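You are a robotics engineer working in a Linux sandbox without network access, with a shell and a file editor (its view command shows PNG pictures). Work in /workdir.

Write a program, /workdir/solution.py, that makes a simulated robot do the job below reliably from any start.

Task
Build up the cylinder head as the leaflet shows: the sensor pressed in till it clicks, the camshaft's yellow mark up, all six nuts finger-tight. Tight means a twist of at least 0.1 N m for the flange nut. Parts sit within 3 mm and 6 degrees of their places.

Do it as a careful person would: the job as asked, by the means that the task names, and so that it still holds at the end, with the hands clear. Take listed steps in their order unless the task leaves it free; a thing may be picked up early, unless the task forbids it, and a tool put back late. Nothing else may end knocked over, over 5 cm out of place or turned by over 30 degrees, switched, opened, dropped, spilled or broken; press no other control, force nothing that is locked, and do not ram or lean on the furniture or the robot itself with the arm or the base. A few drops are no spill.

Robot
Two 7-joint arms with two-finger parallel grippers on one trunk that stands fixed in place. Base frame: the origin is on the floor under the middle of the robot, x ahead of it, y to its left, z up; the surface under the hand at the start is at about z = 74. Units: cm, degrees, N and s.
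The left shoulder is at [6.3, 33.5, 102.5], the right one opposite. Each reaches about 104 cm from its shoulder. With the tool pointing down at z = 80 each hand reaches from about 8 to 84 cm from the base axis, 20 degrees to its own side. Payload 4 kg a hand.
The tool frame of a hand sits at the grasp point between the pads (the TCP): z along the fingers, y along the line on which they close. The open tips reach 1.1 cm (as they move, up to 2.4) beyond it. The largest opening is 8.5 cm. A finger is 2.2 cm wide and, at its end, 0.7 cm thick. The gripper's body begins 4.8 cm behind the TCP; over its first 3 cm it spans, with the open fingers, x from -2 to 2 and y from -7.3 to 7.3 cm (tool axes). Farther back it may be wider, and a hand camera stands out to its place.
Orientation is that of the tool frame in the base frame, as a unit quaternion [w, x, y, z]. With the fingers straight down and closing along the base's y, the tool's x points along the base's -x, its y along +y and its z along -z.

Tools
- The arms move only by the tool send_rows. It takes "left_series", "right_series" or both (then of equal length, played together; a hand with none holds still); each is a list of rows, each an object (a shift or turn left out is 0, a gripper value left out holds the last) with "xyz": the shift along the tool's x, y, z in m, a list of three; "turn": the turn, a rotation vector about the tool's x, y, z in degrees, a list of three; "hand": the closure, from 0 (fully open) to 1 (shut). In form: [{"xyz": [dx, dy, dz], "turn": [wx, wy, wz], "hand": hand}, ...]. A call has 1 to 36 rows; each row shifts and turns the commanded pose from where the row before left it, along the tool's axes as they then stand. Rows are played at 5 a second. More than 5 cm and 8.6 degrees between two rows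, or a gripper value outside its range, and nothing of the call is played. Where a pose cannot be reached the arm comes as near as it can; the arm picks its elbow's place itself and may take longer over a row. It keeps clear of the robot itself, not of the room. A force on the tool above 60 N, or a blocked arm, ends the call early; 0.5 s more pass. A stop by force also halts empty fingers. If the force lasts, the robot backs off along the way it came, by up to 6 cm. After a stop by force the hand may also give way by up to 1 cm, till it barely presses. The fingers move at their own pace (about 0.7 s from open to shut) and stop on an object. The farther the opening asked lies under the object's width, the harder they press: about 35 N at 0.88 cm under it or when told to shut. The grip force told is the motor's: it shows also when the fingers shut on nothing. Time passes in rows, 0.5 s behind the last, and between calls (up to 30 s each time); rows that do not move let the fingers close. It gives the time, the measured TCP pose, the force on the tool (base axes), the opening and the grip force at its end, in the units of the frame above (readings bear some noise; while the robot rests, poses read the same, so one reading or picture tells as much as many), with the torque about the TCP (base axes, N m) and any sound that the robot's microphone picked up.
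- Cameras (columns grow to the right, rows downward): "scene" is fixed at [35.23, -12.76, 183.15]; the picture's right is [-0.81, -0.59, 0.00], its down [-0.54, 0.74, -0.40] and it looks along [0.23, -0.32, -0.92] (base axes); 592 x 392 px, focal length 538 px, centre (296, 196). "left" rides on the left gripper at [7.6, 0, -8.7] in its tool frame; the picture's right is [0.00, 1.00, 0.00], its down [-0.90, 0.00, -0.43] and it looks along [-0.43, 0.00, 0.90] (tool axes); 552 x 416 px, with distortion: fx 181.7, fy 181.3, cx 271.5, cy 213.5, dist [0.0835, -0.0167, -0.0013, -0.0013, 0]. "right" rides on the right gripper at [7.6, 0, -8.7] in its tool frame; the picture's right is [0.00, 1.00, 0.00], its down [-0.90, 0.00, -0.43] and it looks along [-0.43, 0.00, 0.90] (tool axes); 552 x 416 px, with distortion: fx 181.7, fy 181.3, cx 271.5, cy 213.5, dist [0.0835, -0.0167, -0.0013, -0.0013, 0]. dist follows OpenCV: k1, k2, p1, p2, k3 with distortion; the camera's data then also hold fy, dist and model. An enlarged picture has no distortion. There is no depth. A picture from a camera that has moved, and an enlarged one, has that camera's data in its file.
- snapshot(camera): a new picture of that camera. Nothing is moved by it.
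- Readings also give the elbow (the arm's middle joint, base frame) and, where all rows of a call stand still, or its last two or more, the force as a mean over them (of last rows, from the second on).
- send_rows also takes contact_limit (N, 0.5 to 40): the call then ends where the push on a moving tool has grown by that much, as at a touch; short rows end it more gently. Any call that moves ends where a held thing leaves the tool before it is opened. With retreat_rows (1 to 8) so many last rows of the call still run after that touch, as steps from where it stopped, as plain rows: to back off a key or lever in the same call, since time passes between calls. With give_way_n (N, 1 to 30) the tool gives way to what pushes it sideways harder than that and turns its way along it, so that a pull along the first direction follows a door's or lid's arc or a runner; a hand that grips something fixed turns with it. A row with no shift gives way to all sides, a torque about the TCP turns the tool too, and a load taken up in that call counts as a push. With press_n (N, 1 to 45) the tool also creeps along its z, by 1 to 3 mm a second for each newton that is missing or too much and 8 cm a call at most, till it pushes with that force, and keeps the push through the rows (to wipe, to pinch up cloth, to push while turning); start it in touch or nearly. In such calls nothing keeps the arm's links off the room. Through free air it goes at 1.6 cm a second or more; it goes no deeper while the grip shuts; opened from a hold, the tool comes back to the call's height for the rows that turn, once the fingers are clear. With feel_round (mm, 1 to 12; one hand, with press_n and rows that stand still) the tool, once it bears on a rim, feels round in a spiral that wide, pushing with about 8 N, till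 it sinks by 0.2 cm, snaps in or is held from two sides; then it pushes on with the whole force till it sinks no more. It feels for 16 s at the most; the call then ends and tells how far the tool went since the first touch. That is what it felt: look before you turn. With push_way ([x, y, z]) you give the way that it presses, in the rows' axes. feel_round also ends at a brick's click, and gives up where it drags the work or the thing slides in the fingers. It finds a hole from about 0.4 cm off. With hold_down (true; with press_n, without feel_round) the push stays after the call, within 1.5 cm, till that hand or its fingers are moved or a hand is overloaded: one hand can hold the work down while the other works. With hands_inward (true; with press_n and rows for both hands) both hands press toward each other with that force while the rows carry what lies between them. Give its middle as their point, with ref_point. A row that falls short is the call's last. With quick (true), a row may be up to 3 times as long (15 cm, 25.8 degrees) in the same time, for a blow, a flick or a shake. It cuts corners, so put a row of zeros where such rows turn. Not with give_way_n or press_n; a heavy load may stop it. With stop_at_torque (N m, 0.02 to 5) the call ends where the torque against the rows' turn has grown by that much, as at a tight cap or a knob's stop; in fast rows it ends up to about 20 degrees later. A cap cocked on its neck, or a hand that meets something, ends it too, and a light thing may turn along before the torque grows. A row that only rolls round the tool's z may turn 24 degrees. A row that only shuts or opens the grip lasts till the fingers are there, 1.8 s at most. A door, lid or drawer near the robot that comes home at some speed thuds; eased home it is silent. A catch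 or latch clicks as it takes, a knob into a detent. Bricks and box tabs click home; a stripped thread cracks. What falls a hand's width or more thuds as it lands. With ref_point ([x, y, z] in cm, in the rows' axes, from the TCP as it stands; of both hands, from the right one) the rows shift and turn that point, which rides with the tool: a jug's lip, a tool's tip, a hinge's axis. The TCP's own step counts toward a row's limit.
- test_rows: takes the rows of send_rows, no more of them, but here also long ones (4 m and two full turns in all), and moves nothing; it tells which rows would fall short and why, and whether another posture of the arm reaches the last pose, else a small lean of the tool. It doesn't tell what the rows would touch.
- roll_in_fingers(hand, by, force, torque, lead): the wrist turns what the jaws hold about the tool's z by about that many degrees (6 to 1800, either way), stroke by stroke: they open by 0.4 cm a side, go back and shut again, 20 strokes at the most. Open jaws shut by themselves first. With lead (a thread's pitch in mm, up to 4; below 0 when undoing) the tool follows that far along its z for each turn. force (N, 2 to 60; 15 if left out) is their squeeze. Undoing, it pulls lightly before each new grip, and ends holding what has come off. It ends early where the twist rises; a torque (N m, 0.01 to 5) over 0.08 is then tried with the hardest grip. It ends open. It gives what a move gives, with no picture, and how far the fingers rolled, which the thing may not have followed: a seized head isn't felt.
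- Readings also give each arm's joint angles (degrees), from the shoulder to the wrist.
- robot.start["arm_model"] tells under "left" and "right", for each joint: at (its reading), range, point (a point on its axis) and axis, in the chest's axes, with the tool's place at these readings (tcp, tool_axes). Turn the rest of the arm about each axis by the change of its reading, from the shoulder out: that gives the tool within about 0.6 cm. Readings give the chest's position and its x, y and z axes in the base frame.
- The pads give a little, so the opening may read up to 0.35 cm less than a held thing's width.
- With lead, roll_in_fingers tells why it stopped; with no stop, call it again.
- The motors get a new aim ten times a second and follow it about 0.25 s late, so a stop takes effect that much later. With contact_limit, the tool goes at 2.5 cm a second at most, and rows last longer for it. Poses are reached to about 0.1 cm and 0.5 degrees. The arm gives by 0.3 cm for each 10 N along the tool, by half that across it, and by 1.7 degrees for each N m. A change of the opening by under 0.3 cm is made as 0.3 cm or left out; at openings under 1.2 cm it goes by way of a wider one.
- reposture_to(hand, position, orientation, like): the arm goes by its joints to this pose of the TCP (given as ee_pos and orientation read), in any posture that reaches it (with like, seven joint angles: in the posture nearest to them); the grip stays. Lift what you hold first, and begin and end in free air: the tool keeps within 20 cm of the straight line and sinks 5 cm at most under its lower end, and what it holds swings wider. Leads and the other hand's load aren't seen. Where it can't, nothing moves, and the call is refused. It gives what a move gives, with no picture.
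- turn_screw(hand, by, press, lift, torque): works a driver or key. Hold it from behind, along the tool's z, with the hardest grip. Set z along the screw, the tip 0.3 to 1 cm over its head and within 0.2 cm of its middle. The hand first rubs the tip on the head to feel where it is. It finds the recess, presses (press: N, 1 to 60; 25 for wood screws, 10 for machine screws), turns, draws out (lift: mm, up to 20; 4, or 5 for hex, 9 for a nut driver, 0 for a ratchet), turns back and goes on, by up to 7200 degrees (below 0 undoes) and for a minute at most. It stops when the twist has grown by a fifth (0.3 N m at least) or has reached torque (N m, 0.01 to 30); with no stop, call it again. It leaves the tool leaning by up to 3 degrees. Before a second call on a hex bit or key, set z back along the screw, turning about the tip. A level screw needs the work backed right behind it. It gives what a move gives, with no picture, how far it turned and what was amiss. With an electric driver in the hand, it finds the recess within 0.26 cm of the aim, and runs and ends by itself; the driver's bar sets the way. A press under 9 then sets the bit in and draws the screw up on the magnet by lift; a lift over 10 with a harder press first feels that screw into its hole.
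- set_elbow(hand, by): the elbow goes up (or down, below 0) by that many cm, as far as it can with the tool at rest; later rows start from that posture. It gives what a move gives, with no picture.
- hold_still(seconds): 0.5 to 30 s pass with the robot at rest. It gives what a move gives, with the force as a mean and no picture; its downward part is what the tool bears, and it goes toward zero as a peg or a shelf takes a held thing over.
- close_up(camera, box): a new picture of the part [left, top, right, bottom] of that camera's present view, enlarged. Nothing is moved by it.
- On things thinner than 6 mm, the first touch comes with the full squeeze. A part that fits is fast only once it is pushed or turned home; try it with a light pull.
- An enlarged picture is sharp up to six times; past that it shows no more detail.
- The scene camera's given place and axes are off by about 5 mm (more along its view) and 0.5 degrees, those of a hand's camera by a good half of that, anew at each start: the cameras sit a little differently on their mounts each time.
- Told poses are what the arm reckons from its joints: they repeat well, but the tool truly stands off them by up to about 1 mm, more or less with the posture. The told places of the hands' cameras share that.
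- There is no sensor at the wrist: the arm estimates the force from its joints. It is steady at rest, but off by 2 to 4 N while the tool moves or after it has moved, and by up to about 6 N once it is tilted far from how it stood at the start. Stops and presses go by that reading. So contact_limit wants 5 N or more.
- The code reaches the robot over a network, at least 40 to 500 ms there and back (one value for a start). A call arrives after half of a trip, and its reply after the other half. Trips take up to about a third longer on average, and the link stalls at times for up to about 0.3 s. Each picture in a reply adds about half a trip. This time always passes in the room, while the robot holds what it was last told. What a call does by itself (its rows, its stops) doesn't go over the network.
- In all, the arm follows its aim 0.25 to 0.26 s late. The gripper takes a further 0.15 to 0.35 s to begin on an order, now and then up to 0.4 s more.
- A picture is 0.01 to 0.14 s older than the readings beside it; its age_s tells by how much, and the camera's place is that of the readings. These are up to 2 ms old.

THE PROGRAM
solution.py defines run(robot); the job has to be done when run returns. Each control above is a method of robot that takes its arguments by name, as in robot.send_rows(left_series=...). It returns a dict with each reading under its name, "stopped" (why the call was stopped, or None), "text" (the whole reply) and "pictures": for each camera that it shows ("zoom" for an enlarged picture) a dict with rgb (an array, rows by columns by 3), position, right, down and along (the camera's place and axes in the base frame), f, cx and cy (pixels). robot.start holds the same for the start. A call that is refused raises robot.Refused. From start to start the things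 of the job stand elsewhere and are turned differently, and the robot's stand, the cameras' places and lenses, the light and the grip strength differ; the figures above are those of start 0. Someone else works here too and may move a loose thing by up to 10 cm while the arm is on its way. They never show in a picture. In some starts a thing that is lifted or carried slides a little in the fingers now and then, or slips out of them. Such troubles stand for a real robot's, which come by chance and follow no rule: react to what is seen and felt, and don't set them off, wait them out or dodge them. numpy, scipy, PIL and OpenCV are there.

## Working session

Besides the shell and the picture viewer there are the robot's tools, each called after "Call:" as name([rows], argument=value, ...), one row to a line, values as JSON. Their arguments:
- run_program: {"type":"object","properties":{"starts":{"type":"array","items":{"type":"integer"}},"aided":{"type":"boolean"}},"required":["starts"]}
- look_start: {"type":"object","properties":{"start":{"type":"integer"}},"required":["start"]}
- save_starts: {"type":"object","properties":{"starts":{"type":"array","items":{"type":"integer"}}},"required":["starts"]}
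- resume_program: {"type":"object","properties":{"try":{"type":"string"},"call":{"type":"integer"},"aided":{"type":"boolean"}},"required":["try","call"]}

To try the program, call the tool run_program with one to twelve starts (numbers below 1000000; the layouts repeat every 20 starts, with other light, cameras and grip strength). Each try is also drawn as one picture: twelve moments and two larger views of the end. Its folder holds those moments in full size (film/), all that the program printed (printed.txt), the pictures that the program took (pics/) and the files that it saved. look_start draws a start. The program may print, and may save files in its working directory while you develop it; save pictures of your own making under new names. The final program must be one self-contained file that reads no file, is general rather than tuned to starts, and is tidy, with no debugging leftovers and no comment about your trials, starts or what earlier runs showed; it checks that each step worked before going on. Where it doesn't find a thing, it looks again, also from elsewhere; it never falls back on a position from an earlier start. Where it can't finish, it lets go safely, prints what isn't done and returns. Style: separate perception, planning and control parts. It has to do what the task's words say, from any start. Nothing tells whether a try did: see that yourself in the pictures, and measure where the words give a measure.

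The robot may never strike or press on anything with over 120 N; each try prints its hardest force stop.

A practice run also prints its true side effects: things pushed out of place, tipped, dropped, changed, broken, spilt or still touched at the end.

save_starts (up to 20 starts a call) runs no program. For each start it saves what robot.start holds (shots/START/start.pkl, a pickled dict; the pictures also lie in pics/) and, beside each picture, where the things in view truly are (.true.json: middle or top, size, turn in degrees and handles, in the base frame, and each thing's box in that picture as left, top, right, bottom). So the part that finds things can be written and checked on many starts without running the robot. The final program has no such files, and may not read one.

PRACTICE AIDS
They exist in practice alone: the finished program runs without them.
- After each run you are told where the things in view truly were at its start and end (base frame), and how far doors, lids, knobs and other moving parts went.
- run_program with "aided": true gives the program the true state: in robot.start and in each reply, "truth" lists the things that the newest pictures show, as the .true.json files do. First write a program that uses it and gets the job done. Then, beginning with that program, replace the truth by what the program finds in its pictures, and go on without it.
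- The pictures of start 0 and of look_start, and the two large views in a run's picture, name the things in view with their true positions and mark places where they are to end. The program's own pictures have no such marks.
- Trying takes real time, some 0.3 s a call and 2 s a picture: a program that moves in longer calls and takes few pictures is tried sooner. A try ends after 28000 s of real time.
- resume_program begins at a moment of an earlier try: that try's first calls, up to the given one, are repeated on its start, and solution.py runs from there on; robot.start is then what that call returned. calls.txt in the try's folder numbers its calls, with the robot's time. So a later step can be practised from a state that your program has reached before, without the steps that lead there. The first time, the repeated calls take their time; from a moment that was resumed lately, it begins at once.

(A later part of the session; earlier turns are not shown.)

```bash
cd /workdir && cat src/40_arm.py src/15_kinds.py; cat hook.py chaos.py stub.py seg.sh; ls runs | tail -20
```

```text
# ======================================================================================
# Control: the arms
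# ======================================================================================

TOUCH = 6.0                 # the force that counts as a touch


class Trouble(Exception):
    """A step did not go as planned."""


def closure(opening):
    return float(np.clip(1 - opening / FULL_OPENING, 0, 1))


class Arm:
    """One arm with its gripper and its camera."""

    MOST_ROWS = 36

    def __init__(self, robot, side):
        self.robot, self.side = robot, side
        self.load = None        # the part that it holds, posed in the tool's frame
        self.sounds = []
        self.bare_reach = Reach(robot.start, side)
        self.offset = np.zeros(3)       # how far the tool truly stands off its readings
        self.note(robot.start)
        self.lens = robot.start["pictures"][side]
        self.told_mount = self.mount = inverse(self.pose) @ camera_pose(self.lens)

    @property
    def reach(self):
        return self.bare_reach.laden(self.load.kind.mass if self.load else 0.0)

    def note(self, reply):
        """Takes over the readings of a reply."""
        self.reply = reply
        w, x, y, z = self.read("orientation")
        self.pose = pose_of(Rotation.from_quat([x, y, z, w]).as_matrix(), self.offset + self.read("ee_pos"))
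        self.opening = float(np.clip(self.read("width"), 0, FULL_OPENING))
        self.twist = self.reach.sign * self.read("joint angles")[6]
        self.sounds += [reply["heard"]] if reply.get("heard") else []
        if self.opening < 0.5:
            self.load = None

    def read(self, name):
        return self.reply[f"{self.side}_{name}"]

    def call(self, control, **arguments):
        """Works one of the robot's controls. It tells why that was cut short or refused, or None."""
        try:
            self.note(control(**arguments))
        except self.robot.Refused as refusal:
            return str(refusal)
        return self.reply["stopped"]

    def send(self, rows, **options):
        return self.call(self.robot.send_rows, **{f"{self.side}_series": rows}, **options)

    def follow(self, poses, opening=None, **options):
        """Takes the tool through the poses, one row for each. It tells why it stopped, or None."""
        steps = [step_between(a, b) for a, b in zip([self.pose, *poses], poses)]
        rows = [{"xyz": (step[:3] / 100).tolist(), "turn": step[3:].tolist()} for step in steps] + [{}]
        if opening is not None:
            rows[0]["hand"] = closure(opening)
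        for first in range(0, len(rows), self.MOST_ROWS):
            stop = self.send(rows[first:first + self.MOST_ROWS], **options)
            if stop:
                return stop
        return None

    def move(self, *poses):
        return self.follow(paced([self.pose, *map(self.reach.leaned_in, poses)]))

    def feel(self, *poses, stride=0.5):
        """Moves slowly through the poses until the tool touches something."""
        self.follow(paced([self.pose, *map(self.reach.leaned_in, poses)], stride, 2.0), contact_limit=TOUCH)

    def push_down(self, force, **options):
        """Presses straight down on what the tool touches."""
        self.send([{}] * 8, press_n=force, push_way=(-self.pose[2, :3]).tolist(), **options)

    def roll(self, by, lead, torque):
        """Turns what lies between the fingers, stroke by stroke. It tells why that stopped, or None."""
        return self.call(self.robot.roll_in_fingers, hand=self.side, by=by, lead=lead, torque=torque)

    def raise_elbow(self):
        """Brings the elbow back up where it has wandered far to one side."""
        if self.reach.swivel(self.pose, self.read("elbow")) > self.reach.SWIVEL + 5:
            self.call(self.robot.set_elbow, hand=self.side, by=25)

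    @property
    def winding(self):
        """How far the upper arm is turned about itself."""
        return abs(self.read("joint angles")[2])

    def unwind(self):
        """Turns the first and the third joint back against each other, which an upright upper arm allows."""
        reach, angles = self.reach, self.read("joint angles")
        first = -reach.sign * heading(reach.wrist(self.pose) - reach.shoulder)
        self.call(self.robot.reposture_to, hand=self.side, position=self.read("ee_pos"),
                  orientation=self.read("orientation"), like=[first, 0, 0, angles[3], 0, angles[5], 0])

    def grip(self, opening):
        self.send([{"hand": closure(opening)}])

    def close_up(self, target, scale):
        """A picture of the target with about so many pixels for each cm, as far as the camera can."""
        lens, size = self.lens, np.array(self.lens["rgb"].shape[1::-1])
        local = carry(inverse(self.pose @ self.mount), target)
        local[2] = max(local[2], 0.5 * np.linalg.norm(local))
        matrix = np.array([[lens["f"], 0, lens["cx"]], [0, lens["fy"], lens["cy"]], [0, 0, 1]])
        pixel = cv2.projectPoints(local[None], np.zeros(3), np.zeros(3), matrix, np.array(lens["dist"]))[0].ravel()
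        half = size / 2 / np.clip(scale * local[2] / lens["f"], 1.15, 6)
        pixel = np.clip(pixel, half, size - half)
        box = [int(value) for value in (*(pixel - half), *(pixel + half))]
        picture = self.robot.close_up(camera=self.side, box=box)["pictures"]["zoom"]
        self.pose = moved(camera_pose(picture) @ inverse(self.told_mount), self.offset)
        return picture

    def view(self, target, scale):
        picture = self.close_up(target, scale)
        return View(picture, self.pose @ self.mount, join(fingers(self.opening), PALM).at(self.pose))

    def correct(self, view, error):
        """Takes into account that the arm's last view shows all things that far off their places."""
        self.offset -= error
        self.pose, view.pose, view.screen = moved(self.pose, -error), moved(view.pose, -error), view.screen.at(shift(*-error))

    def calibrate(self):
        """Finds out how the camera sits on the tool, from the open fingers."""
        if self.mount is self.told_mount:
            mount = true_mount(self.close_up(carry(self.pose, -0.5 * Z), 33), self.told_mount)
            self.mount = self.mount if mount is None else mount


# --- What the program knows about each kind of thing.

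@dataclass
class Pinch:
    """Two opposite faces of a part. The frame lies midway, with its y across them."""
    frame: np.ndarray
    width: float
    half: tuple             # how far the faces reach along the frame's x and z
    sweep: float = 360.0    # the leans about its y that differ from each other


@dataclass(eq=False)
class Kind:
    name: str
    body: Body
    middle: tuple           # centre of mass
    turns: int              # into how many equal steps a turn about its z leaves it alike
    rests: list             # the ways in which it can lie on a flat top, each with its like turns
    pinches: tuple = ()
    play: float = 0.7       # how far the fingers have to open to be free of it
    mass: float = 0.0       # kg, where it matters

    @cached_property
    def skin(self):
        return self.body.skin(0.5)

    @cached_property
    def radius(self):
        return np.linalg.norm(self.skin - self.middle, axis=1).max()

    def laid(self, rest, yaw, spot):
        """Its pose when it lies in that way, with its middle over the spot."""
        pose = turn(Z, yaw) @ rest @ shift(*-np.array(self.middle))
        return moved(pose, np.add(spot, [0, 0, -carry(pose, self.body.points)[:, 2].min()]))


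UPRIGHT, OVERTURNED, ON_SIDE, ENDWAYS = np.eye(4), turn(Y, 180), turn(Y, 90), turn(X, 90)
ANY_TURN = 16

ADJUSTER = Kind("lash adjuster", adjuster_body(), (0, 0, 1.7), ANY_TURN,
                [(UPRIGHT, ANY_TURN), (ON_SIDE, 1)],
                [Pinch(shift(z=1.5), 1.2, (0, 1.35), 181), Pinch(shift(z=3.16), 0.9, (0, 0.26), 181),
                 Pinch(shift(z=1.85) @ ENDWAYS, 3.5, (0.2, 0.2), 20)])
FOLLOWER = Kind("roller follower", follower_body(), (0, -0.1, 0.65), 1,
                [(UPRIGHT, 1), (ON_SIDE, 1), (turn(Y, -90), 1), (OVERTURNED @ turn(X, -7), 1)],
                [Pinch(shift(z=0.6) @ turn(Z, 90), 1.4, (2.9, 0.6)), Pinch(shift(z=0.4), 5.86, (0.7, 0.4)),
                 Pinch(shift(z=0.86) @ ENDWAYS, 1.72, (0.46, 0))])
SENSOR = Kind("sensor", sensor_body(), (0, 0, 1.0), ANY_TURN,
              [(UPRIGHT, ANY_TURN), (ON_SIDE, 1)],
              [Pinch(shift(z=1.25), 1.87, (0, 1.2), 181), Pinch(shift(z=0.97) @ ENDWAYS, 5.18, (0.4, 0.4), 20)])
CAMSHAFT = Kind("camshaft", camshaft_body(), (-2.5, 0, 0), 1, [(UPRIGHT, 1)], play=2.0, mass=0.7)
CAP = Kind("bearing cap", cap_body(), (0, 0, 1.0), 2, [(UPRIGHT, 2), (ON_SIDE, 1), (OVERTURNED, 2)],
           [Pinch(shift(z=0.9) @ turn(Z, 90), 1.8, (3.3, 0.9), 181), Pinch(shift(z=0.9), 6.6, (0.9, 0.9), 181)])
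NUT = Kind("flange nut", nut_body(), (0, 0, 0.5), 6, [(UPRIGHT, 6), (OVERTURNED, 6), (turn(X, -101), 1)],
           [Pinch(shift(z=0.65), 1.3, (0.35, 0.45), 181), Pinch(shift(z=0.1) @ turn(Z, 90), 1.69, (0.1, 0.1), 181)])
SMALL_KINDS = (ADJUSTER, FOLLOWER, SENSOR, CAP, NUT)

HEAD = Kind("cylinder head", head_body(), (0, 0, 0), 1, [(UPRIGHT, 1)])
LEAFLET = Kind("leaflet", leaflet_body(), (0, 0, 0), 1, [(UPRIGHT, 1)])
TRAY = Kind("tray", tray_body(), (0, 0, 0), 1, [(UPRIGHT, 1)])
REST = Kind("camshaft rest", rest_body(), (0, 0, 0), 2, [(UPRIGHT, 2)])
BLOCK = Kind("block", block_body(), (0, 0, 0), 4, [(UPRIGHT, 4)])
WOODEN_KINDS = (TRAY, REST, BLOCK)


@dataclass(eq=False)
class Thing:
    kind: Kind
    pose: np.ndarray
    support: float = 1.0    # the share of its outline that the last picture bore out
    samples: int = 0        # how much of its outline that picture showed
    sight: tuple = (0, 0, -1)       # the direction in which it was seen

    @property
    def evidence(self):
        """How much more of its outline lay on edges than chance would have it."""
        return self.samples * (self.support - 0.35)

    @property
    def body(self):
        return self.kind.body.at(self.pose)

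    @property
    def middle(self):
        return carry(self.pose, self.kind.middle)

    @property
    def skin(self):
        return carry(self.pose, self.kind.skin)
"""dev: logging hooks round lib (log.txt, views.pkl in the run folder)"""
import os
os.environ['OMP_NUM_THREADS']=os.environ['OPENBLAS_NUM_THREADS']='1'
import sys,time,pickle,traceback,inspect
import numpy as np, lib
from lib import *
cv2.setNumThreads(1)
np.set_printoptions(suppress=True,linewidth=200)
S=dict(n=0,t=0,f=None,truth=None)
LOG=open('log.txt','w',buffering=1); os.makedirs('views',exist_ok=True)
def say(*a): print(f"[{S['n']:4d} {S['t']:6.1f}]",*a,file=LOG)
def H(p):
    sc=S['f'] and S['f'].scene
    return (carry(inverse(sc.head.pose),p) if sc else np.asarray(p)).round(2).tolist()
def R(x): return np.round(x,2).tolist()
def lean(T): return round(float(angle_between(T[:3,2],-Z)))
def nm(k): return k.name.split()[-1]
def TH(t): return f"{nm(t.kind)}{H(t.middle)} up{np.round(t.pose[2,:3],2).tolist()} s{t.support:.2f}"
class Proxy:
    def __init__(s,r): s.r=r; s.start=r.start; s.Refused=r.Refused
    def __getattr__(s,name):
        def call(**kw):
            r=getattr(s.r,name)(**kw); S['n']+=1; S['t']=r.get('t',S['t']); S['truth']=r.get('truth')
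            ex={k:v for k,v in r.items() if not k.startswith(('left_','right_','chest','left joints','right joints','stopped')) and k not in('text','t','pictures','truth')}
            if name not in('close_up','snapshot'):
                h=kw.get('hand') or ('left' if 'left_series' in kw else 'right'); opt={k:v for k,v in kw.items() if 'series' not in k}
                JT.append((h,r[h+'_ee_pos'],r[h+'_orientation'],r[h+'_joint angles'],r[h+'_elbow'])); ex.pop('stops so far',0); opt.pop('push_way',0)
                if (opt and 'contact_limit' not in opt) or ex or r.get('stopped') or VERB: say('   .',name[:9],h[0],len(kw.get(h+'_series',[])),opt or '',H(r[h+'_ee_pos']),'F',r[h+'_ft_force'],'w',r[h+'_width'],(r.get('stopped') or '')[:60],ex or '')
            return r
        return call
VERB=False; JT=[]
def wrap(obj,name,after=None,before=None):
    if not hasattr(obj,name): return
    f=getattr(obj,name)
    def g(*a,**k):
        if before: before(*a,**k)
        try: r=f(*a,**k)
        except Trouble as e:
            if not getattr(e,'said',0): say('TROUBLE',name,e); e.said=1
            raise
        if after: after(r,*a,**k)
        return r
    setattr(obj,name,g)
def things(L): return [(t.kind.name,t.pose.copy(),t.support) for t in L]
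def keep(v,a,*_,**__):
    sc=S['f'].scene; fr=[x.function for x in inspect.stack()[2:9] if x.function!='g']
    pickle.dump(dict(n=S['n'],png=cv2.imencode('.png',v.rgb)[1],tag=fr,side=a.side,pose=a.pose,mount=a.mount,w=a.opening,f=v.focal,c=v.centre+.5,load=a.load and things([a.load])[0],truth=S['truth'],
        scene=sc and dict(head=sc.head.pose,fixtures=things(sc.fixtures),loose=things(sc.loose),fitted=things(sc.fitted),bench=sc.bench,clutter=[c.corners for c in sc.clutter])),open(f"views/{S['n']:04d}.pkl",'wb'))
wrap(Arm,'view',keep)
wrap(Fitter,'__init__',lambda r,f,*a:S.update(f=f))
def surveyed(r,f):
    from collections import Counter
    say('SURVEY',R(f.scene.head.pose[:3,3]),round(heading(f.scene.head.pose[:3,0]),2),dict(Counter(nm(t.kind) for t in f.scene.things())),'clutter',[H(c.points.mean(0)) for c in f.scene.clutter],'cal',[a.mount is not a.told_mount for a in f.arms.values()],'cpu',round(time.process_time()))
    sc=f.scene; pickle.dump(dict(head=sc.head.pose,fixtures=things(sc.fixtures),loose=things(sc.loose),fitted=[],bench=sc.bench,clutter=[c.corners for c in sc.clutter]),open('scene.pkl','wb'))
wrap(Fitter,'take',lambda r,f,t:say('  held w',R(f.arm.opening),'F',f.arm.read('ft_force'),'M',f.arm.read('ft_torque')),
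     lambda f,t:say('TAKE',t.side[0],TH(t.thing),'cost',R(t.cost),'w',t.width,'lean',lean(t.pick),lean(t.goal@inverse(t.thing.pose)@t.pick),'hold',R((inverse(t.pick)@t.thing.pose)[:3,3]),'->',H(t.goal[:3,3])))
def tr_near(p,kind):
    L=[t for t in S['truth'] or [] if t['name']==kind.name and 'centre' in t]
    return min(L,key=lambda t:np.linalg.norm(t['centre']-p)) if L else None
def held(r,v,tool,load):
    t,slid=r; b=t.kind.body.points; c=carry(t.pose,(b.min(0)+b.max(0))/2); T=tr_near(carry(tool,c),t.kind); ex=''
    if T is not None:
        d=carry(inverse(tool),T['centre'])-c
        if np.linalg.norm(d)<3: ex=f"true-fit {R(d)} tilt {T['tilt']}"
    say('  inhand',"SLID" if slid else '','s',R(t.support),R(np.r_[t.middle-load.middle,step_between(np.eye(4),t.pose@inverse(load.pose))[3:]]),ex)
wrap(lib,'held_pose',held)
wrap(lib,'lying_pose',lambda r,v,sc,t:say('  lying',None if r is None else R(np.r_[sc.head.pose[:3,:3].T@(carry(r,t.kind.middle)-t.middle),step_between(t.pose,r)[3:]]),'s',R(S['fit'].support),S['fit'].samples))
wrap(lib,'fit_edges',lambda r,*a,**k:S.update(fit=r))
wrap(lib,'head_near',lambda r,v,sc,p,*a:say('  head s',R(r.support),r.samples,R(step_between(moved(sc.head.pose,p-sc.head.pose[:3,3]),r.pose@inverse(sc.head.pose)@moved(sc.head.pose,p-sc.head.pose[:3,3])))))
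wrap(Arm,'correct',lambda r,a,v,e:say('  offset',a.side[0],R(S['f'].scene.head.pose[:3,:3].T@a.offset)))
wrap(lib,'seated_pose',lambda r,v,sc,t,*a:say('  seated s',R(r.support),R(np.r_[sc.head.pose[:3,:3].T@(r.middle-t.middle),step_between(t.pose,r.pose)[3:]])))
wrap(Fitter,'lower',lambda r,f,p,g:say('  lower',r,f.arm.load and R(np.r_[f.scene.head.pose[:3,:3].T@((f.arm.pose@f.arm.load.pose)[:3,3]-g[:3,3])])))
wrap(Fitter,'put',lambda r,f,p,g,s:say('  PUT',nm(r.kind),'seat' if r in s else 'stop',H(r.pose[:3,3])))
wrap(Fitter,'sweep',lambda r,f,p:say('  swept',H(p)[:2],len(r[1])))
def searched(r,f,seats,*a):
    if not a: surveyed(r,f)
    else: say('  searched',len(r),'lacks',[nm(k) for k in f.scene.lacks(seats)],[TH(t) for t in f.scene.loose if np.linalg.norm((t.middle-a[0])[:2])<10])
wrap(Fitter,'search',searched)
wrap(Scene,'observe',lambda r,sc,v,k,t=None:t and say('  looked',TH(t),'=>',[TH(x) for x in sc.loose if np.linalg.norm(x.middle-t.middle)<3]))
wrap(Fitter,'shove',lambda r,f,s:say('  shoved',TH(s.thing)),lambda f,s:say('SHOVE',s.side[0],TH(s.thing),'from',H(s.start[:3,3]),'lean',lean(s.start),R(f.scene.head.pose[:3,:3].T@s.push)))
wrap(Fitter,'haul',lambda r,f,t:say('  hauled',TH(t.thing),'F',f.arm.read('ft_force')),lambda f,t:say('HAUL',t.side[0],TH(t.thing),'cost',R(t.cost),'at',H(t.pick[:3,3]),'lean',lean(t.pick),'->',H(t.goal[:3,3])))
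wrap(lib,'fallen_in',lambda r,v,sc,k:say('  INHEAD',TH(r),r.samples))
for n in('grasp','cross','travel','choose','survey','build','press','screw_down','secure','inspect','look_at','come_down_on','place_for_load'): wrap(Fitter,n)
wrap(Fitter,'back_off',lambda r,f:say('  backed off',H(f.arm.pose[:3,3]),'load',bool(f.arm.load)))
def main(robot,fn=None):
    t=time.time(); pickle.dump(robot.start,open('start.pkl','wb'))
    try: (fn or lib.run)(Proxy(robot))
    except Exception as e: say(traceback.format_exc()); print('EXC',repr(e))
    pickle.dump(JT,open('joints.pkl','wb'))
    say('END real',round(time.time()-t),'cpu',round(time.process_time()))
def resumed(robot,run,n):
    """a Fitter with the state that the run had at its last view before call n"""
    import dv,os,types
    L=[e for e in dv.views(run) if e['n']<=n+1]; d=dv.rundir(run)
    st=pickle.load(open(d+'/start.pkl' if os.path.exists(d+'/start.pkl') else f"/workdir/shots/{int(d.split('start')[-1])}/start.pkl",'rb'))
    now=robot.start; robot.start=st; f=Fitter(robot); S['n']=n
    for side,a in f.arms.items():
        a.note(now); m=[e['mount'] for e in L if e['side']==side]
        if m: a.mount=m[-1]
    e=L[-1]; f.arm=f.arms[e['side']]; f.scene=dv.scene_of(e['scene']); f.arm.load=e['load'] and dv.thing(e['load'])
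    return f
def truth(name,near=None):
    L=[t for t in S['truth'] or [] if name in t['name']]
    return [{k:t[k] for k in('centre','yaw','tilt','foot_top_z')} for t in L if near is None or np.linalg.norm(np.subtract(t['centre'],near))<4]
"""dev: the normal job, but parts are let go on the way now and then; nuts are not tightened"""
import sys; sys.path.insert(0,'/workdir'); import hook
from hook import *
lib.MOST_VAIN_SEARCHES=1; lib.PATIENCE=10
C=dict(armed=False,rng=None,done=set())
take0,follow0,secure0=Fitter.take,Arm.follow,Fitter.secure
def take(f,t):
    take0(f,t); key=(t.thing.kind,sum(x.kind is t.thing.kind for x in f.scene.fitted))
    p={ADJUSTER:.15,FOLLOWER:.5,SENSOR:.4,CAMSHAFT:0,CAP:.6,NUT:.7}[t.thing.kind]
    C['armed']=key not in C['done'] and C['rng'].random()<p; C['done'].add(key)
def follow(a,poses,opening=None,**o):
    if C['armed'] and a.load and len(poses)>5:
        C['armed']=False; k=int(len(poses)*C['rng'].uniform(.15,.75))+1; P=poses[:k+1]
        steps=[step_between(x,y) for x,y in zip([a.pose,*P],P)]
        rows=[{"xyz":(s[:3]/100).tolist(),"turn":s[3:].tolist()} for s in steps][:34]
        rows[-1]['hand']=closure(a.opening+1.2); kind=a.load.kind; a.send(rows+[{},{}]); a.load=None
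        say('CHAOS',nm(kind),H(a.pose[:3,3])); return 'chaos'
    return follow0(a,poses,opening,**o)
def secure(f,seat):
    if seat.kind is NUT: f.inspect(seat); seat.fast=True
    else: secure0(f,seat)
Fitter.take,Arm.follow,Fitter.secure=take,follow,secure
def go(robot):
    f=Fitter(robot); f.survey(); steps=[list(s) for s in seats_in(f.scene.head.pose)]; C['rng']=np.random.default_rng(int(abs(f.scene.head.pose[1,3])*1000))
    for _ in range(4):
        try: f.build(steps); break
        except Trouble as e:
            step=next(s for s in steps if any(not x.thing for x in s)); seat=next(x for x in step if not x.thing); step.remove(seat)
            say('GAVEUP',e,[TH(t) for t in f.scene.loose if t.kind is seat.kind]); f.vain_searches=0
            over={ADJUSTER:1,CAP:5}.get(seat.kind)
            if over: steps[over][:]=[x for x in steps[over] if abs(H(x.pose[:3,3])[0]-H(seat.pose[:3,3])[0])>1]
            if seat.kind is CAMSHAFT: break
    f.stand_clear()
def run(robot): hook.main(robot,go)
import sys; sys.path.insert(0,'/workdir'); import hook
def run(robot): hook.main(robot)
#!/bin/bash
# seg.sh run from to [cols]
awk -v a=$2 -v b=$3 '{n=substr($0,2,4)+0; if(n>=a&&n<=b)print}' runs/$1/log.txt | cut -c1-${4:-200} | head -${5:-60}
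027_start84
027_start98
028_start10
028_start11
028_start14
028_start16
028_start3
028_start8
029_start100
029_start104
029_start107
029_start111
029_start118
029_start119
030_start101
030_start106
030_start108
030_start112
030_start114
030_start115
```

```bash
cd /workdir && for r in 030_start112 030_start115 030_start108; do echo == $r; grep -E "TROUBLE|SHOVE|HAUL|CHAOS|INHEAD|GAVEUP|END|Traceback" runs/$r/log.txt | cut -c1-170 | head -60; done
```

```text
== 030_start112
[  72  146.7] CHAOS adjuster [-16.71, -6.07, 18.43]
[  72  146.7] TROUBLE cross chaos
[ 118  252.3]   INHEAD adjuster[-11.64, -3.1, 11.73] up[-0.96, 0.15, 0.24] s0.43 111
[ 118  252.3]   INHEAD adjuster[1.08, -5.42, 7.53] up[-0.98, -0.01, 0.22] s0.37 120
[ 118  252.3]   INHEAD adjuster[10.51, 3.43, 11.77] up[-0.91, -0.01, -0.41] s0.42 106
[ 149  337.2] CHAOS adjuster [-29.34, -6.45, 8.4]
[ 149  337.2] TROUBLE cross chaos
[ 226  485.9] CHAOS follower [-4.16, -0.03, 17.69]
[ 226  485.9] TROUBLE cross chaos
[ 279  604.5]   INHEAD follower[-5.4, 1.13, 9.06] up[0.02, -0.18, -0.98] s0.40 133
[ 279  604.5]   INHEAD follower[-4.65, 0.74, 8.95] up[-0.08, 0.79, 0.61] s0.45 247
[ 279  604.5]   INHEAD follower[3.27, -2.41, 12.83] up[-0.24, 0.12, 0.96] s0.44 244
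[ 366  825.8]   INHEAD follower[-4.92, 0.76, 9.67] up[0.12, -0.42, 0.9] s0.44 275
[ 366  825.8]   INHEAD follower[4.54, -5.73, 8.92] up[0.08, 0.26, -0.96] s0.51 182
[ 366  825.8]   INHEAD follower[8.98, -5.5, 8.96] up[-0.06, 0.75, 0.66] s0.52 243
[ 366  825.8] TROUBLE choose no further roller follower is to be seen
[ 369  854.1] GAVEUP no further roller follower is to be seen []
[ 464 1081.7] CHAOS cap [28.44, 2.94, 13.38]
[ 464 1081.7] TROUBLE cross chaos
[ 519 1184.7] CHAOS nut [6.37, -0.26, 19.19]
[ 519 1184.7] TROUBLE cross chaos
[ 570 1305.0]   INHEAD nut[-5.43, 1.85, 8.64] up[-0.36, -0.93, -0.07] s0.51 139
[ 570 1305.0]   INHEAD nut[2.92, -4.6, 7.4] up[0.25, 0.11, -0.96] s0.83 75
[ 570 1305.0]   INHEAD nut[2.96, -4.55, 6.94] up[-0.16, 0.17, -0.97] s0.77 83
[ 627 1441.8]   INHEAD nut[-5.26, 2.52, 8.61] up[-0.12, -0.97, -0.21] s0.71 163
[ 627 1441.8]   INHEAD nut[-4.53, 2.91, 8.75] up[0.49, 0.08, 0.87] s0.42 159
[ 627 1441.8]   INHEAD nut[3.04, -4.64, 6.81] up[0.01, 0.01, -1.0] s0.72 98
[ 629 1453.9] TROUBLE choose there is no way to take the flange nut
[ 632 1460.3] GAVEUP there is no way to take the flange nut ['nut[16.04, -10.8, 0.5] up[-0.0, -0.0, 1.0] s0.88', 'nut[13.04, -14.13, 0.5] up[-0.0, -0.0, 1.0] s0.80', 'nut
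[ 659 1510.7] CHAOS nut [23.7, 1.46, 12.97]
[ 659 1510.7] TROUBLE cross chaos
[ 690 1563.8] CHAOS nut [13.22, -6.66, 16.07]
[ 690 1563.8] TROUBLE cross chaos
[ 721 1620.0] CHAOS nut [15.1, 12.56, 13.37]
[ 721 1620.0] TROUBLE cross chaos
[ 732 1646.5] SHOVE l nut[18.24, -14.09, 0.6] up[-0.0, -0.0, -1.0] s0.73 from [20.74, -15.12, 2.73] lean 0 [-2.68, 1.11, 0.0]
[ 742 1690.9] SHOVE l nut[16.93, -12.69, 0.6] up[-0.0, 0.0, -1.0] s0.76 from [17.97, -15.2, 2.73] lean 0 [-1.11, 2.68, 0.0]
[ 751 1728.1] SHOVE l nut[16.05, -11.38, 0.6] up[-0.0, -0.0, -1.0] s0.64 from [18.69, -12.96, 2.79] lean 45 [-2.9, 0.0, 0.0]
[ 762 1779.3] SHOVE r nut[14.51, -10.83, 0.6] up[-0.0, -0.0, -1.0] s0.63 from [14.73, -13.49, 2.79] lean 45 [-1.11, 2.68, 0.0]
[ 772 1817.4] SHOVE l nut[14.25, -10.14, 0.6] up[-0.0, -0.0, -1.0] s0.75 from [12.21, -9.22, 2.96] lean 20 [2.68, -1.11, 0.0]
[ 780 1852.6] TROUBLE choose no further flange nut is to be seen
[ 792 1880.0] SHOVE l nut[16.16, -11.11, 0.6] up[-0.0, 0.0, -1.0] s0.75 from [17.17, -9.01, 2.96] lean 20 [-2.05, -2.05, 0.0]
[ 801 1919.8] SHOVE l nut[15.19, -12.67, 0.6] up[-0.0, 0.0, -1.0] s0.60 from [15.19, -15.33, 2.73] lean 0 [0.0, 2.9, 0.0]
[ 810 1956.4] SHOVE l nut[14.84, -10.89, 0.6] up[-0.0, -0.0, -1.0] s0.73 from [12.13, -10.89, 2.73] lean 0 [2.9, -0.0, 0.0]
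[ 819 1992.7] SHOVE l nut[16.46, -11.18, 0.6] up[-0.0, 0.0, -1.0] s0.76 from [15.34, -8.95, 2.85] lean 6 [1.11, -2.68, 0.0]
[ 830 2034.9] SHOVE l nut[16.79, -13.11, 0.6] up[-0.0, 0.0, -1.0] s0.72 from [19.13, -14.09, 2.73] lean 0 [-2.68, 1.11, 0.0]
[ 837 2062.7] TROUBLE choose no further flange nut is to be seen
[ 847 2089.7] SHOVE l nut[14.56, -12.2, 0.6] up[-0.0, 0.0, -1.0] s0.75 from [16.22, -10.54, 2.73] lean 0 [-2.05, -2.05, 0.0]
[ 856 2127.8] SHOVE l nut[12.89, -13.97, 0.6] up[-0.0, 0.0, -1.0] s0.73 from [10.23, -13.97, 2.73] lean 0 [2.9, -0.0, 0.0]
[ 865 2165.9] SHOVE r nut[15.07, -14.07, 0.6] up[-0.0, 0.0, -1.0] s0.75 from [15.97, -16.24, 2.73] lean 0 [-1.11, 2.68, 0.0]
[ 876 2211.6] SHOVE l nut[14.04, -11.75, 0.6] up[-0.0, 0.0, -1.0] s0.80 from [11.38, -11.75, 2.73] lean 0 [2.9, -0.0, 0.0]
[ 886 2256.2] SHOVE r nut[16.0, -12.03, 0.6] up[-0.0, 0.0, -1.0] s0.76 from [17.31, -10.21, 2.9] lean 12 [-2.05, -2.05, 0.0]
[ 895 2293.9] TROUBLE choose no further flange nut is to be seen
[ 905 2323.1] SHOVE l nut[14.84, -13.73, 0.6] up[-0.0, -0.0, -1.0] s0.72 from [17.49, -13.73, 2.73] lean 0 [-2.9, 0.0, 0.0]
[ 915 2370.9] SHOVE l nut[12.67, -13.65, 0.6] up[-0.0, 0.0, -1.0] s0.76 from [11.02, -15.3, 2.73] lean 0 [2.05, 2.05, 0.0]
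[ 924 2410.3] SHOVE l nut[14.45, -11.82, 0.6] up[-0.0, 0.0, -1.0] s0.73 from [11.74, -11.82, 2.73] lean 0 [2.9, -0.0, 0.0]
[ 933 2449.5] SHOVE l nut[15.63, -12.14, 0.6] up[-0.0, -0.0, -1.0] s0.75 from [13.72, -10.23, 2.73] lean 0 [2.05, -2.05, 0.0]
[ 942 2487.1] SHOVE r nut[16.87, -13.07, 0.6] up[-0.0, 0.0, -1.0] s0.73 from [19.07, -14.23, 2.83] lean 6 [-2.68, 1.11, 0.0]
[ 951 2529.3] TROUBLE choose no further flange nut is to be seen
[ 954 2534.1] GAVEUP no further flange nut is to be seen ['nut[6.4, 8.34, 0.6] up[0.0, -0.0, -1.0] s0.64', 'nut[15.73, -12.78, 0.6] up[-0.0, 0.0, -1.0] s0.77']
== 030_start115
[  69  112.0] CHAOS adjuster [1.76, -3.12, 20.44]
[  69  112.0] TROUBLE cross chaos
[ 126  221.6]   INHEAD adjuster[-10.94, -3.12, 14.63] up[-0.2, 0.22, 0.96] s0.45 89
[ 126  221.6]   INHEAD adjuster[3.06, -1.9, 8.88] up[-0.13, -0.14, 0.98] s0.40 96
[ 126  221.6]   INHEAD adjuster[8.49, 4.24, 10.1] up[0.26, -0.03, 0.97] s0.41 99
[ 218  408.1]   INHEAD adjuster[-10.1, -0.75, 14.6] up[-0.99, 0.0, -0.11] s0.49 134
[ 218  408.1]   INHEAD adjuster[-0.22, 2.38, 14.84] up[-1.0, -0.03, -0.07] s0.44 128
[ 218  408.1]   INHEAD adjuster[8.33, 4.32, 10.08] up[0.02, -0.18, 0.98] s0.44 104
[ 218  408.1] TROUBLE choose no further lash adjuster is to be seen
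[ 221  418.0] GAVEUP no further lash adjuster is to be seen []
[ 230  436.3] TROUBLE grasp the roller follower is not where it was
[ 251  468.0] CHAOS follower [-8.85, -1.48, 18.93]
[ 251  468.0] TROUBLE cross chaos
[ 305  563.6] CHAOS follower [-9.58, 11.11, 9.52]
[ 305  563.6] TROUBLE cross chaos
[ 317  599.3] SHOVE l follower[-11.24, 8.99, 1.13] up[0.01, 0.07, -1.0] s0.82 from [-6.79, 9.89, 2.89] lean 12 [-5.4, 0.0, 0.0]
[ 324  657.7] SHOVE l follower[-15.89, 8.23, 1.08] up[0.01, 0.12, -0.99] s0.85 from [-11.57, 10.23, 2.82] lean 12 [-2.68, -1.11, 0.0]
[ 331  715.1] SHOVE l follower[-17.91, 7.53, 1.1] up[0.01, 0.1, -0.99] s0.88 from [-19.37, 4.01, 2.76] lean 0 [1.11, 2.68, 0.0]
[ 356  880.2] SHOVE l follower[-46.78, -9.14, 1.12] up[0.0, 0.11, -0.99] s0.87 from [-50.48, -9.14, 2.79] lean 0 [5.4, 0.0, 0.0]
[ 363  939.9] SHOVE l follower[-43.52, -10.18, 1.16] up[0.0, 0.12, -0.99] s0.87 from [-46.23, -9.05, 2.8] lean 0 [4.99, -2.07, 0.0]
[ 370 1000.4] SHOVE l follower[-39.99, -12.52, 1.15] up[0.0, 0.1, -1.0] s0.83 from [-38.78, -15.43, 2.81] lean 0 [-2.07, 4.99, 0.0]
[ 377 1059.4] SHOVE l follower[-41.91, -8.63, 1.15] up[0.01, 0.1, -0.99] s0.88 from [-43.83, -6.72, 2.81] lean 0 [3.82, -3.82, 0.0]
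[ 384 1119.1] SHOVE l follower[-39.63, -12.2, 1.13] up[0.0, 0.12, -0.99] s0.90 from [-39.63, -15.17, 2.78] lean 0 [0.0, 5.4, 0.0]
[ 391 1180.0] SHOVE l follower[-39.73, -7.78, 1.14] up[0.01, 0.12, -0.99] s0.84 from [-44.51, -7.78, 2.79] lean 0 [2.9, -0.0, 0.0]
[ 398 1239.6] SHOVE l follower[-37.23, -7.74, 1.14] up[-0.0, 0.12, -0.99] s0.90 from [-37.54, -4.59, 3.02] lean 20 [-0.0, -5.4, 0.0]
[ 405 1299.4] TROUBLE choose no further roller follower is to be seen
[ 416 1337.0] SHOVE l follower[-37.7, -12.5, 1.1] up[0.01, 0.11, -0.99] s0.87 from [-37.7, -15.29, 2.76] lean 0 [0.0, 5.4, 0.0]
[ 423 1397.2] SHOVE l follower[-37.68, -8.1, 1.11] up[0.0, 0.09, -1.0] s0.89 from [-37.68, -5.89, 2.77] lean 0 [-0.0, -5.4, 0.0]
[ 430 1456.5] SHOVE l follower[-37.73, -13.01, 1.16] up[0.01, 0.11, -0.99] s0.91 from [-36.55, -15.85, 2.82] lean 0 [-2.07, 4.99, 0.0]
[ 437 1516.3] SHOVE l follower[-38.35, -8.87, 1.14] up[0.0, 0.11, -0.99] s0.86 from [-38.35, -6.65, 2.81] lean 0 [-0.0, -5.4, 0.0]
[ 444 1578.1] SHOVE l follower[-38.32, -13.72, 1.15] up[0.0, 0.12, -0.99] s0.88 from [-37.21, -16.4, 2.81] lean 0 [-2.07, 4.99, 0.0]
[ 451 1641.2] SHOVE l follower[-39.96, -9.66, 1.14] up[0.01, 0.04, -1.0] s0.87 from [-39.96, -12.55, 2.8] lean 0 [0.0, 5.4, 0.0]
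[ 460 1713.5] SHOVE l follower[-40.12, -5.31, 1.11] up[0.01, 0.12, -0.99] s0.82 from [-38.94, -2.47, 2.74] lean 0 [-2.07, -4.99, 0.0]
[ 468 1786.9] SHOVE l follower[-40.64, -9.11, 1.14] up[0.01, 0.1, -1.0] s0.85 from [-45.4, -9.11, 2.8] lean 0 [2.9, -0.0, 0.0]
[ 473 1824.3] TROUBLE choose there is no way to take the roller follower
[ 484 1866.0] SHOVE l follower[-38.24, -8.98, 1.17] up[0.0, 0.12, -0.99] s0.87 from [-38.24, -6.54, 2.82] lean 0 [-0.0, -5.4, 0.0]
[ 491 1929.0] SHOVE l follower[-38.55, -13.69, 1.13] up[0.01, 0.09, -1.0] s0.86 from [-37.13, -17.13, 2.79] lean 0 [-2.07, 4.99, 0.0]
[ 498 1996.6] SHOVE l follower[-39.37, -10.22, 1.14] up[0.01, 0.11, -0.99] s0.87 from [-39.37, -12.91, 2.8] lean 0 [0.0, 5.4, 0.0]
[ 505 2063.7] SHOVE l follower[-40.37, -5.85, 1.11] up[0.0, 0.09, -1.0] s0.88 from [-41.29, -3.64, 2.78] lean 0 [2.07, -4.99, 0.0]
[ 512 2127.8] SHOVE l follower[-39.34, -10.22, 1.12] up[0.0, 0.13, -0.99] s0.83 from [-38.17, -13.05, 2.74] lean 0 [-2.07, 4.99, 0.0]
[ 519 2193.7] SHOVE l follower[-40.01, -6.08, 1.13] up[0.01, 0.1, -1.0] s0.84 from [-38.73, -3.0, 2.8] lean 0 [-2.07, -4.99, 0.0]
[ 526 2260.3] SHOVE l follower[-40.98, -9.89, 1.13] up[0.0, 0.12, -0.99] s0.86 from [-39.57, -13.28, 2.78] lean 0 [-2.07, 4.99, 0.0]
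[ 533 2326.7] SHOVE l follower[-41.91, -6.1, 1.13] up[0.0, 0.11, -0.99] s0.87 from [-41.91, -3.37, 2.79] lean 0 [-0.0, -5.4, 0.0]
[ 538 2363.5] TROUBLE choose there is no way to take the roller follower
[ 550 2405.4] SHOVE l follower[-41.22, -10.43, 1.15] up[0.0, 0.14, -0.99] s0.91 from [-43.41, -8.25, 2.75] lean 0 [3.82, -3.82, 0.0]
[ 559 2484.4] SHOVE l follower[-39.02, -13.92, 1.12] up[0.0, 0.15, -0.99] s0.90 from [-39.02, -17.0, 2.71] lean 0 [0.0, 5.4, 0.0]
[ 567 2561.9] SHOVE l follower[-40.01, -10.01, 1.15] up[0.0, 0.12, -0.99] s0.86 from [-40.01, -13.3, 2.8] lean 0 [0.0, 5.4, 0.0]
[ 574 2630.7] SHOVE l follower[-40.71, -6.09, 1.13] up[0.0, 0.13, -0.99] s0.91 from [-40.71, -9.23, 2.75] lean 0 [0.0, 5.4, 0.0]
[ 581 2701.6] SHOVE l follower[-41.73, -2.23, 1.09] up[-0.01, 0.12, -0.99] s0.93 from [-45.99, -3.99, 2.72] lean 0 [2.68, 1.11, 0.0]
[ 590 2780.4] SHOVE l follower[-39.59, -1.21, 1.11] up[0.0, 0.13, -0.99] s0.88 from [-39.59, -4.35, 2.74] lean 0 [0.0, 5.4, 0.0]
[ 598 2858.3] SHOVE l follower[-40.32, 2.58, 1.06] up[-0.01, 0.12, -0.99] s0.92 from [-35.79, 4.46, 2.69] lean 0 [-2.68, -1.11, 0.0]
[ 605 2928.4] SHOVE l follower[-42.54, 1.82, 1.09] up[-0.0, 0.09, -1.0] s0.96 from [-44.9, 4.18, 2.76] lean 0 [3.82, -3.82, 0.0]
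[ 610 2968.9] TROUBLE choose there is no way to take the roller follower
[ 613 2972.7] GAVEUP there is no way to take the roller follower ['follower[-39.03, -1.6, 1.09] up[-0.0, 0.09, -1.0] s0.96']
[ 625 3019.8] CHAOS sensor [-40.08, -6.15, 6.35]
[ 625 3019.8] TROUBLE cross chaos
[ 690 3140.3] CHAOS cap [12.46, -0.67, 19.84]
[ 690 3140.3] TROUBLE cross chaos
[ 723 3191.1] CHAOS cap [12.62, 10.73, 13.0]
[ 723 3191.1] TROUBLE cross chaos
== 030_start108
[ 136  223.8] CHAOS follower [-10.74, -0.73, 18.93]
[ 136  223.8] TROUBLE cross chaos
[ 183  319.5] CHAOS follower [-18.17, 15.8, 5.99]
[ 183  319.5] TROUBLE cross chaos
[ 252  499.2] TROUBLE cross stopped in row 6 (right hand): the held thing left the tool; the commanded pose is now the measured one
[ 267  538.8] SHOVE r follower[-6.49, 17.6, 1.11] up[0.0, 0.09, -1.0] s0.93 from [-4.71, 19.37, 2.77] lean 0 [-3.82, -3.82, 0.0]
[ 410  877.3] CHAOS cap [21.05, 0.66, 17.07]
[ 410  877.3] TROUBLE cross chaos
[ 444  935.6] CHAOS cap [8.61, -2.82, 19.14]
[ 444  935.6] TROUBLE cross chaos
[ 483 1004.2]   INHEAD cap[-4.46, 0.29, 14.2] up[-0.81, 0.59, -0.05] s0.58 179
[ 483 1004.2]   INHEAD cap[3.44, -4.38, 7.05] up[-0.0, -0.01, -1.0] s0.86 123
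[ 483 1004.2]   INHEAD cap[3.51, -4.37, 7.1] up[0.0, 0.03, -1.0] s0.81 151
[ 564 1228.2] CHAOS nut [-1.5, 7.3, 14.6]
[ 564 1228.2] TROUBLE cross chaos
[ 601 1289.9] CHAOS nut [23.65, -6.55, 12.69]
[ 601 1289.9] TROUBLE cross chaos
[ 632 1341.5] CHAOS nut [5.15, -5.61, 17.74]
[ 632 1341.5] TROUBLE cross chaos
[ 671 1409.8]   INHEAD nut[-11.0, -4.75, 7.5] up[0.0, 0.0, 1.0] s0.00 0
[ 671 1409.8]   INHEAD nut[1.63, 2.24, 14.26] up[-0.24, -0.06, 0.97] s0.45 133
[ 671 1409.8]   INHEAD nut[5.65, -3.82, 7.09] up[-0.03, -0.96, -0.28] s0.74 160
[ 680 1449.1] TROUBLE grasp the fingers did not close on the flange nut
[ 683 1453.6] GAVEUP the fingers did not close on the flange nut ['nut[5.72, 20.15, 0.5] up[-0.0, 0.0, 1.0] s0.74', 'nut[17.94, -7.34, 0.79] up[-0.01, -0.98, -0.19] s0.76
[ 694 1493.2] TROUBLE grasp the fingers did not close on the flange nut
[ 726 1551.7] CHAOS nut [2.44, 2.57, 19.82]
[ 726 1551.7] TROUBLE cross chaos
[ 764 1619.4]   INHEAD nut[-0.37, 4.27, 6.96] up[-0.0, -0.98, -0.21] s0.75 91
[ 764 1619.4]   INHEAD nut[5.94, -3.81, 7.2] up[-0.01, -0.98, -0.18] s0.65 150
[ 764 1619.4]   INHEAD nut[6.02, -3.87, 6.97] up[-0.01, -0.98, -0.18] s0.64 166
[ 772 1652.1] TROUBLE take the flange nut did not come up
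[ 811 1723.0]   INHEAD nut[-0.38, 4.26, 6.96] up[-0.01, -0.98, -0.2] s0.68 107
[ 811 1723.0]   INHEAD nut[-0.36, 4.28, 6.95] up[0.01, -0.97, -0.26] s0.73 95
[ 811 1723.0]   INHEAD nut[6.03, -3.79, 7.23] up[-0.0, -0.95, -0.3] s0.72 128
[ 833 1811.3] SHOVE l nut[10.03, -12.17, 0.6] up[-0.0, 0.0, -1.0] s0.80 from [7.93, -11.16, 2.96] lean 20 [2.05, -2.05, 0.0]
[ 844 1870.2] SHOVE r nut[11.54, -13.15, 0.6] up[0.0, 0.0, -1.0] s0.80 from [9.06, -13.67, 2.9] lean 12 [2.68, 1.11, 0.0]
[ 853 1915.4] SHOVE l nut[13.16, -11.89, 0.6] up[-0.0, 0.0, -1.0] s0.80 from [10.77, -11.8, 2.96] lean 20 [2.68, -1.11, 0.0]
[ 865 1976.9] SHOVE r nut[15.19, -12.69, 0.6] up[0.0, 0.0, -1.0] s0.72 from [17.13, -13.97, 2.9] lean 12 [-2.05, 2.05, 0.0]
[ 874 2021.0] SHOVE l nut[13.28, -11.61, 0.6] up[0.0, 0.0, -1.0] s0.79 from [11.19, -10.6, 2.96] lean 20 [2.05, -2.05, 0.0]
[ 883 2064.2] TROUBLE choose no further flange nut is to be seen
[ 886 2068.5] GAVEUP no further flange nut is to be seen ['nut[17.94, -7.25, 0.78] up[-0.01, -0.98, -0.19] s0.79', 'nut[14.91, -12.51, 0.6] up[0.0, -0.0, -1.0] s0.81']
[ 892 2094.3] SHOVE r nut[14.96, -12.48, 0.6] up[0.0, 0.0, -1.0] s0.68 from [14.49, -14.78, 2.9] lean 12 [0.0, 2.9, 0.0]
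[ 901 2129.8] SHOVE r nut[15.58, -10.77, 0.6] up[-0.0, 0.0, -1.0] s0.75 from [15.94, -8.47, 2.94] lean 12 [-0.0, -2.9, 0.0]
[ 910 2180.7] SHOVE r nut[15.58, -13.12, 0.6] up[-0.0, 0.0, -1.0] s0.66 from [17.35, -13.85, 2.9] lean 12 [-2.68, 1.11, 0.0]
[ 919 2215.9] SHOVE l nut[13.29, -12.21, 0.6] up[-0.0, 0.0, -1.0] s0.73 from [11.12, -11.22, 2.96] lean 20 [2.05, -2.05, 0.0]
[ 930 2267.2] SHOVE r nut[14.87, -13.64, 0.6] up[-0.0, 0.0, -1.0] s0.69 from [14.87, -15.74, 2.94] lean 12 [0.0, 2.9, 0.0]
[ 937 2298.1] TROUBLE choose no further flange nut is to be seen
[ 946 2332.2] SHOVE r nut[15.37, -11.28, 0.6] up[-0.0, 0.0, -1.0] s0.76 from [15.27, -8.89, 2.83] lean 6 [-0.0, -2.9, 0.0]
[ 955 2377.4] SHOVE r nut[15.41, -13.38, 0.6] up[0.0, 0.0, -1.0] s0.69 from [15.06, -15.83, 2.94] lean 12 [0.0, 2.9, 0.0]
[ 964 2418.0] SHOVE r nut[16.08, -11.93, 0.6] up[0.0, 0.0, -1.0] s0.68 from [14.21, -9.92, 2.85] lean 6 [2.05, -2.05, 0.0]
[ 973 2458.7] SHOVE r nut[18.0, -7.2, 0.71] up[0.0, -0.98, -0.18] s0.84 from [18.57, -3.47, 2.86] lean 45 [-1.11, -2.68, 0.0]
[ 984 2512.0] SHOVE l nut[17.97, -13.23, 0.6] up[0.0, 0.0, -1.0] s0.75 from [19.7, -14.84, 2.96] lean 20 [-2.68, 1.11, 0.0]
[ 990 2539.9] TROUBLE choose there is no way to take the flange nut
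[1003 2580.9] SHOVE l nut[15.95, -12.37, 0.6] up[0.0, 0.0, -1.0] s0.89 from [17.69, -13.99, 2.96] lean 20 [-2.68, 1.11, 0.0]
[1014 2630.2] SHOVE r nut[14.03, -11.47, 0.6] up[0.0, 0.0, -1.0] s0.63 from [14.13, -8.9, 2.85] lean 6 [-0.0, -2.9, 0.0]
[1025 2675.2] SHOVE r nut[17.73, -8.17, 0.75] up[0.01, -0.99, -0.17] s0.90 from [18.88, -4.77, 2.9] lean 45 [-1.11, -2.68, 0.0]
[1036 2734.2] SHOVE r nut[14.02, -13.98, 0.6] up[0.0, 0.0, -1.0] s0.77 from [15.9, -14.55, 2.94] lean 12 [-2.68, 1.11, 0.0]
[1045 2775.1] TROUBLE choose there is no way to take the flange nut
[1054 2805.1] SHOVE l nut[17.48, -9.63, 0.76] up[0.0, -0.99, -0.17] s0.79 from [16.62, -12.55, 3.02] lean 30 [-0.0, 5.4, 0.0]
[1065 2869.7] SHOVE r nut[18.65, -5.87, 0.8] up[0.14, -0.98, -0.16] s0.72 from [18.07, -2.62, 3.04] lean 20 [-0.0, -5.4, 0.0]
```

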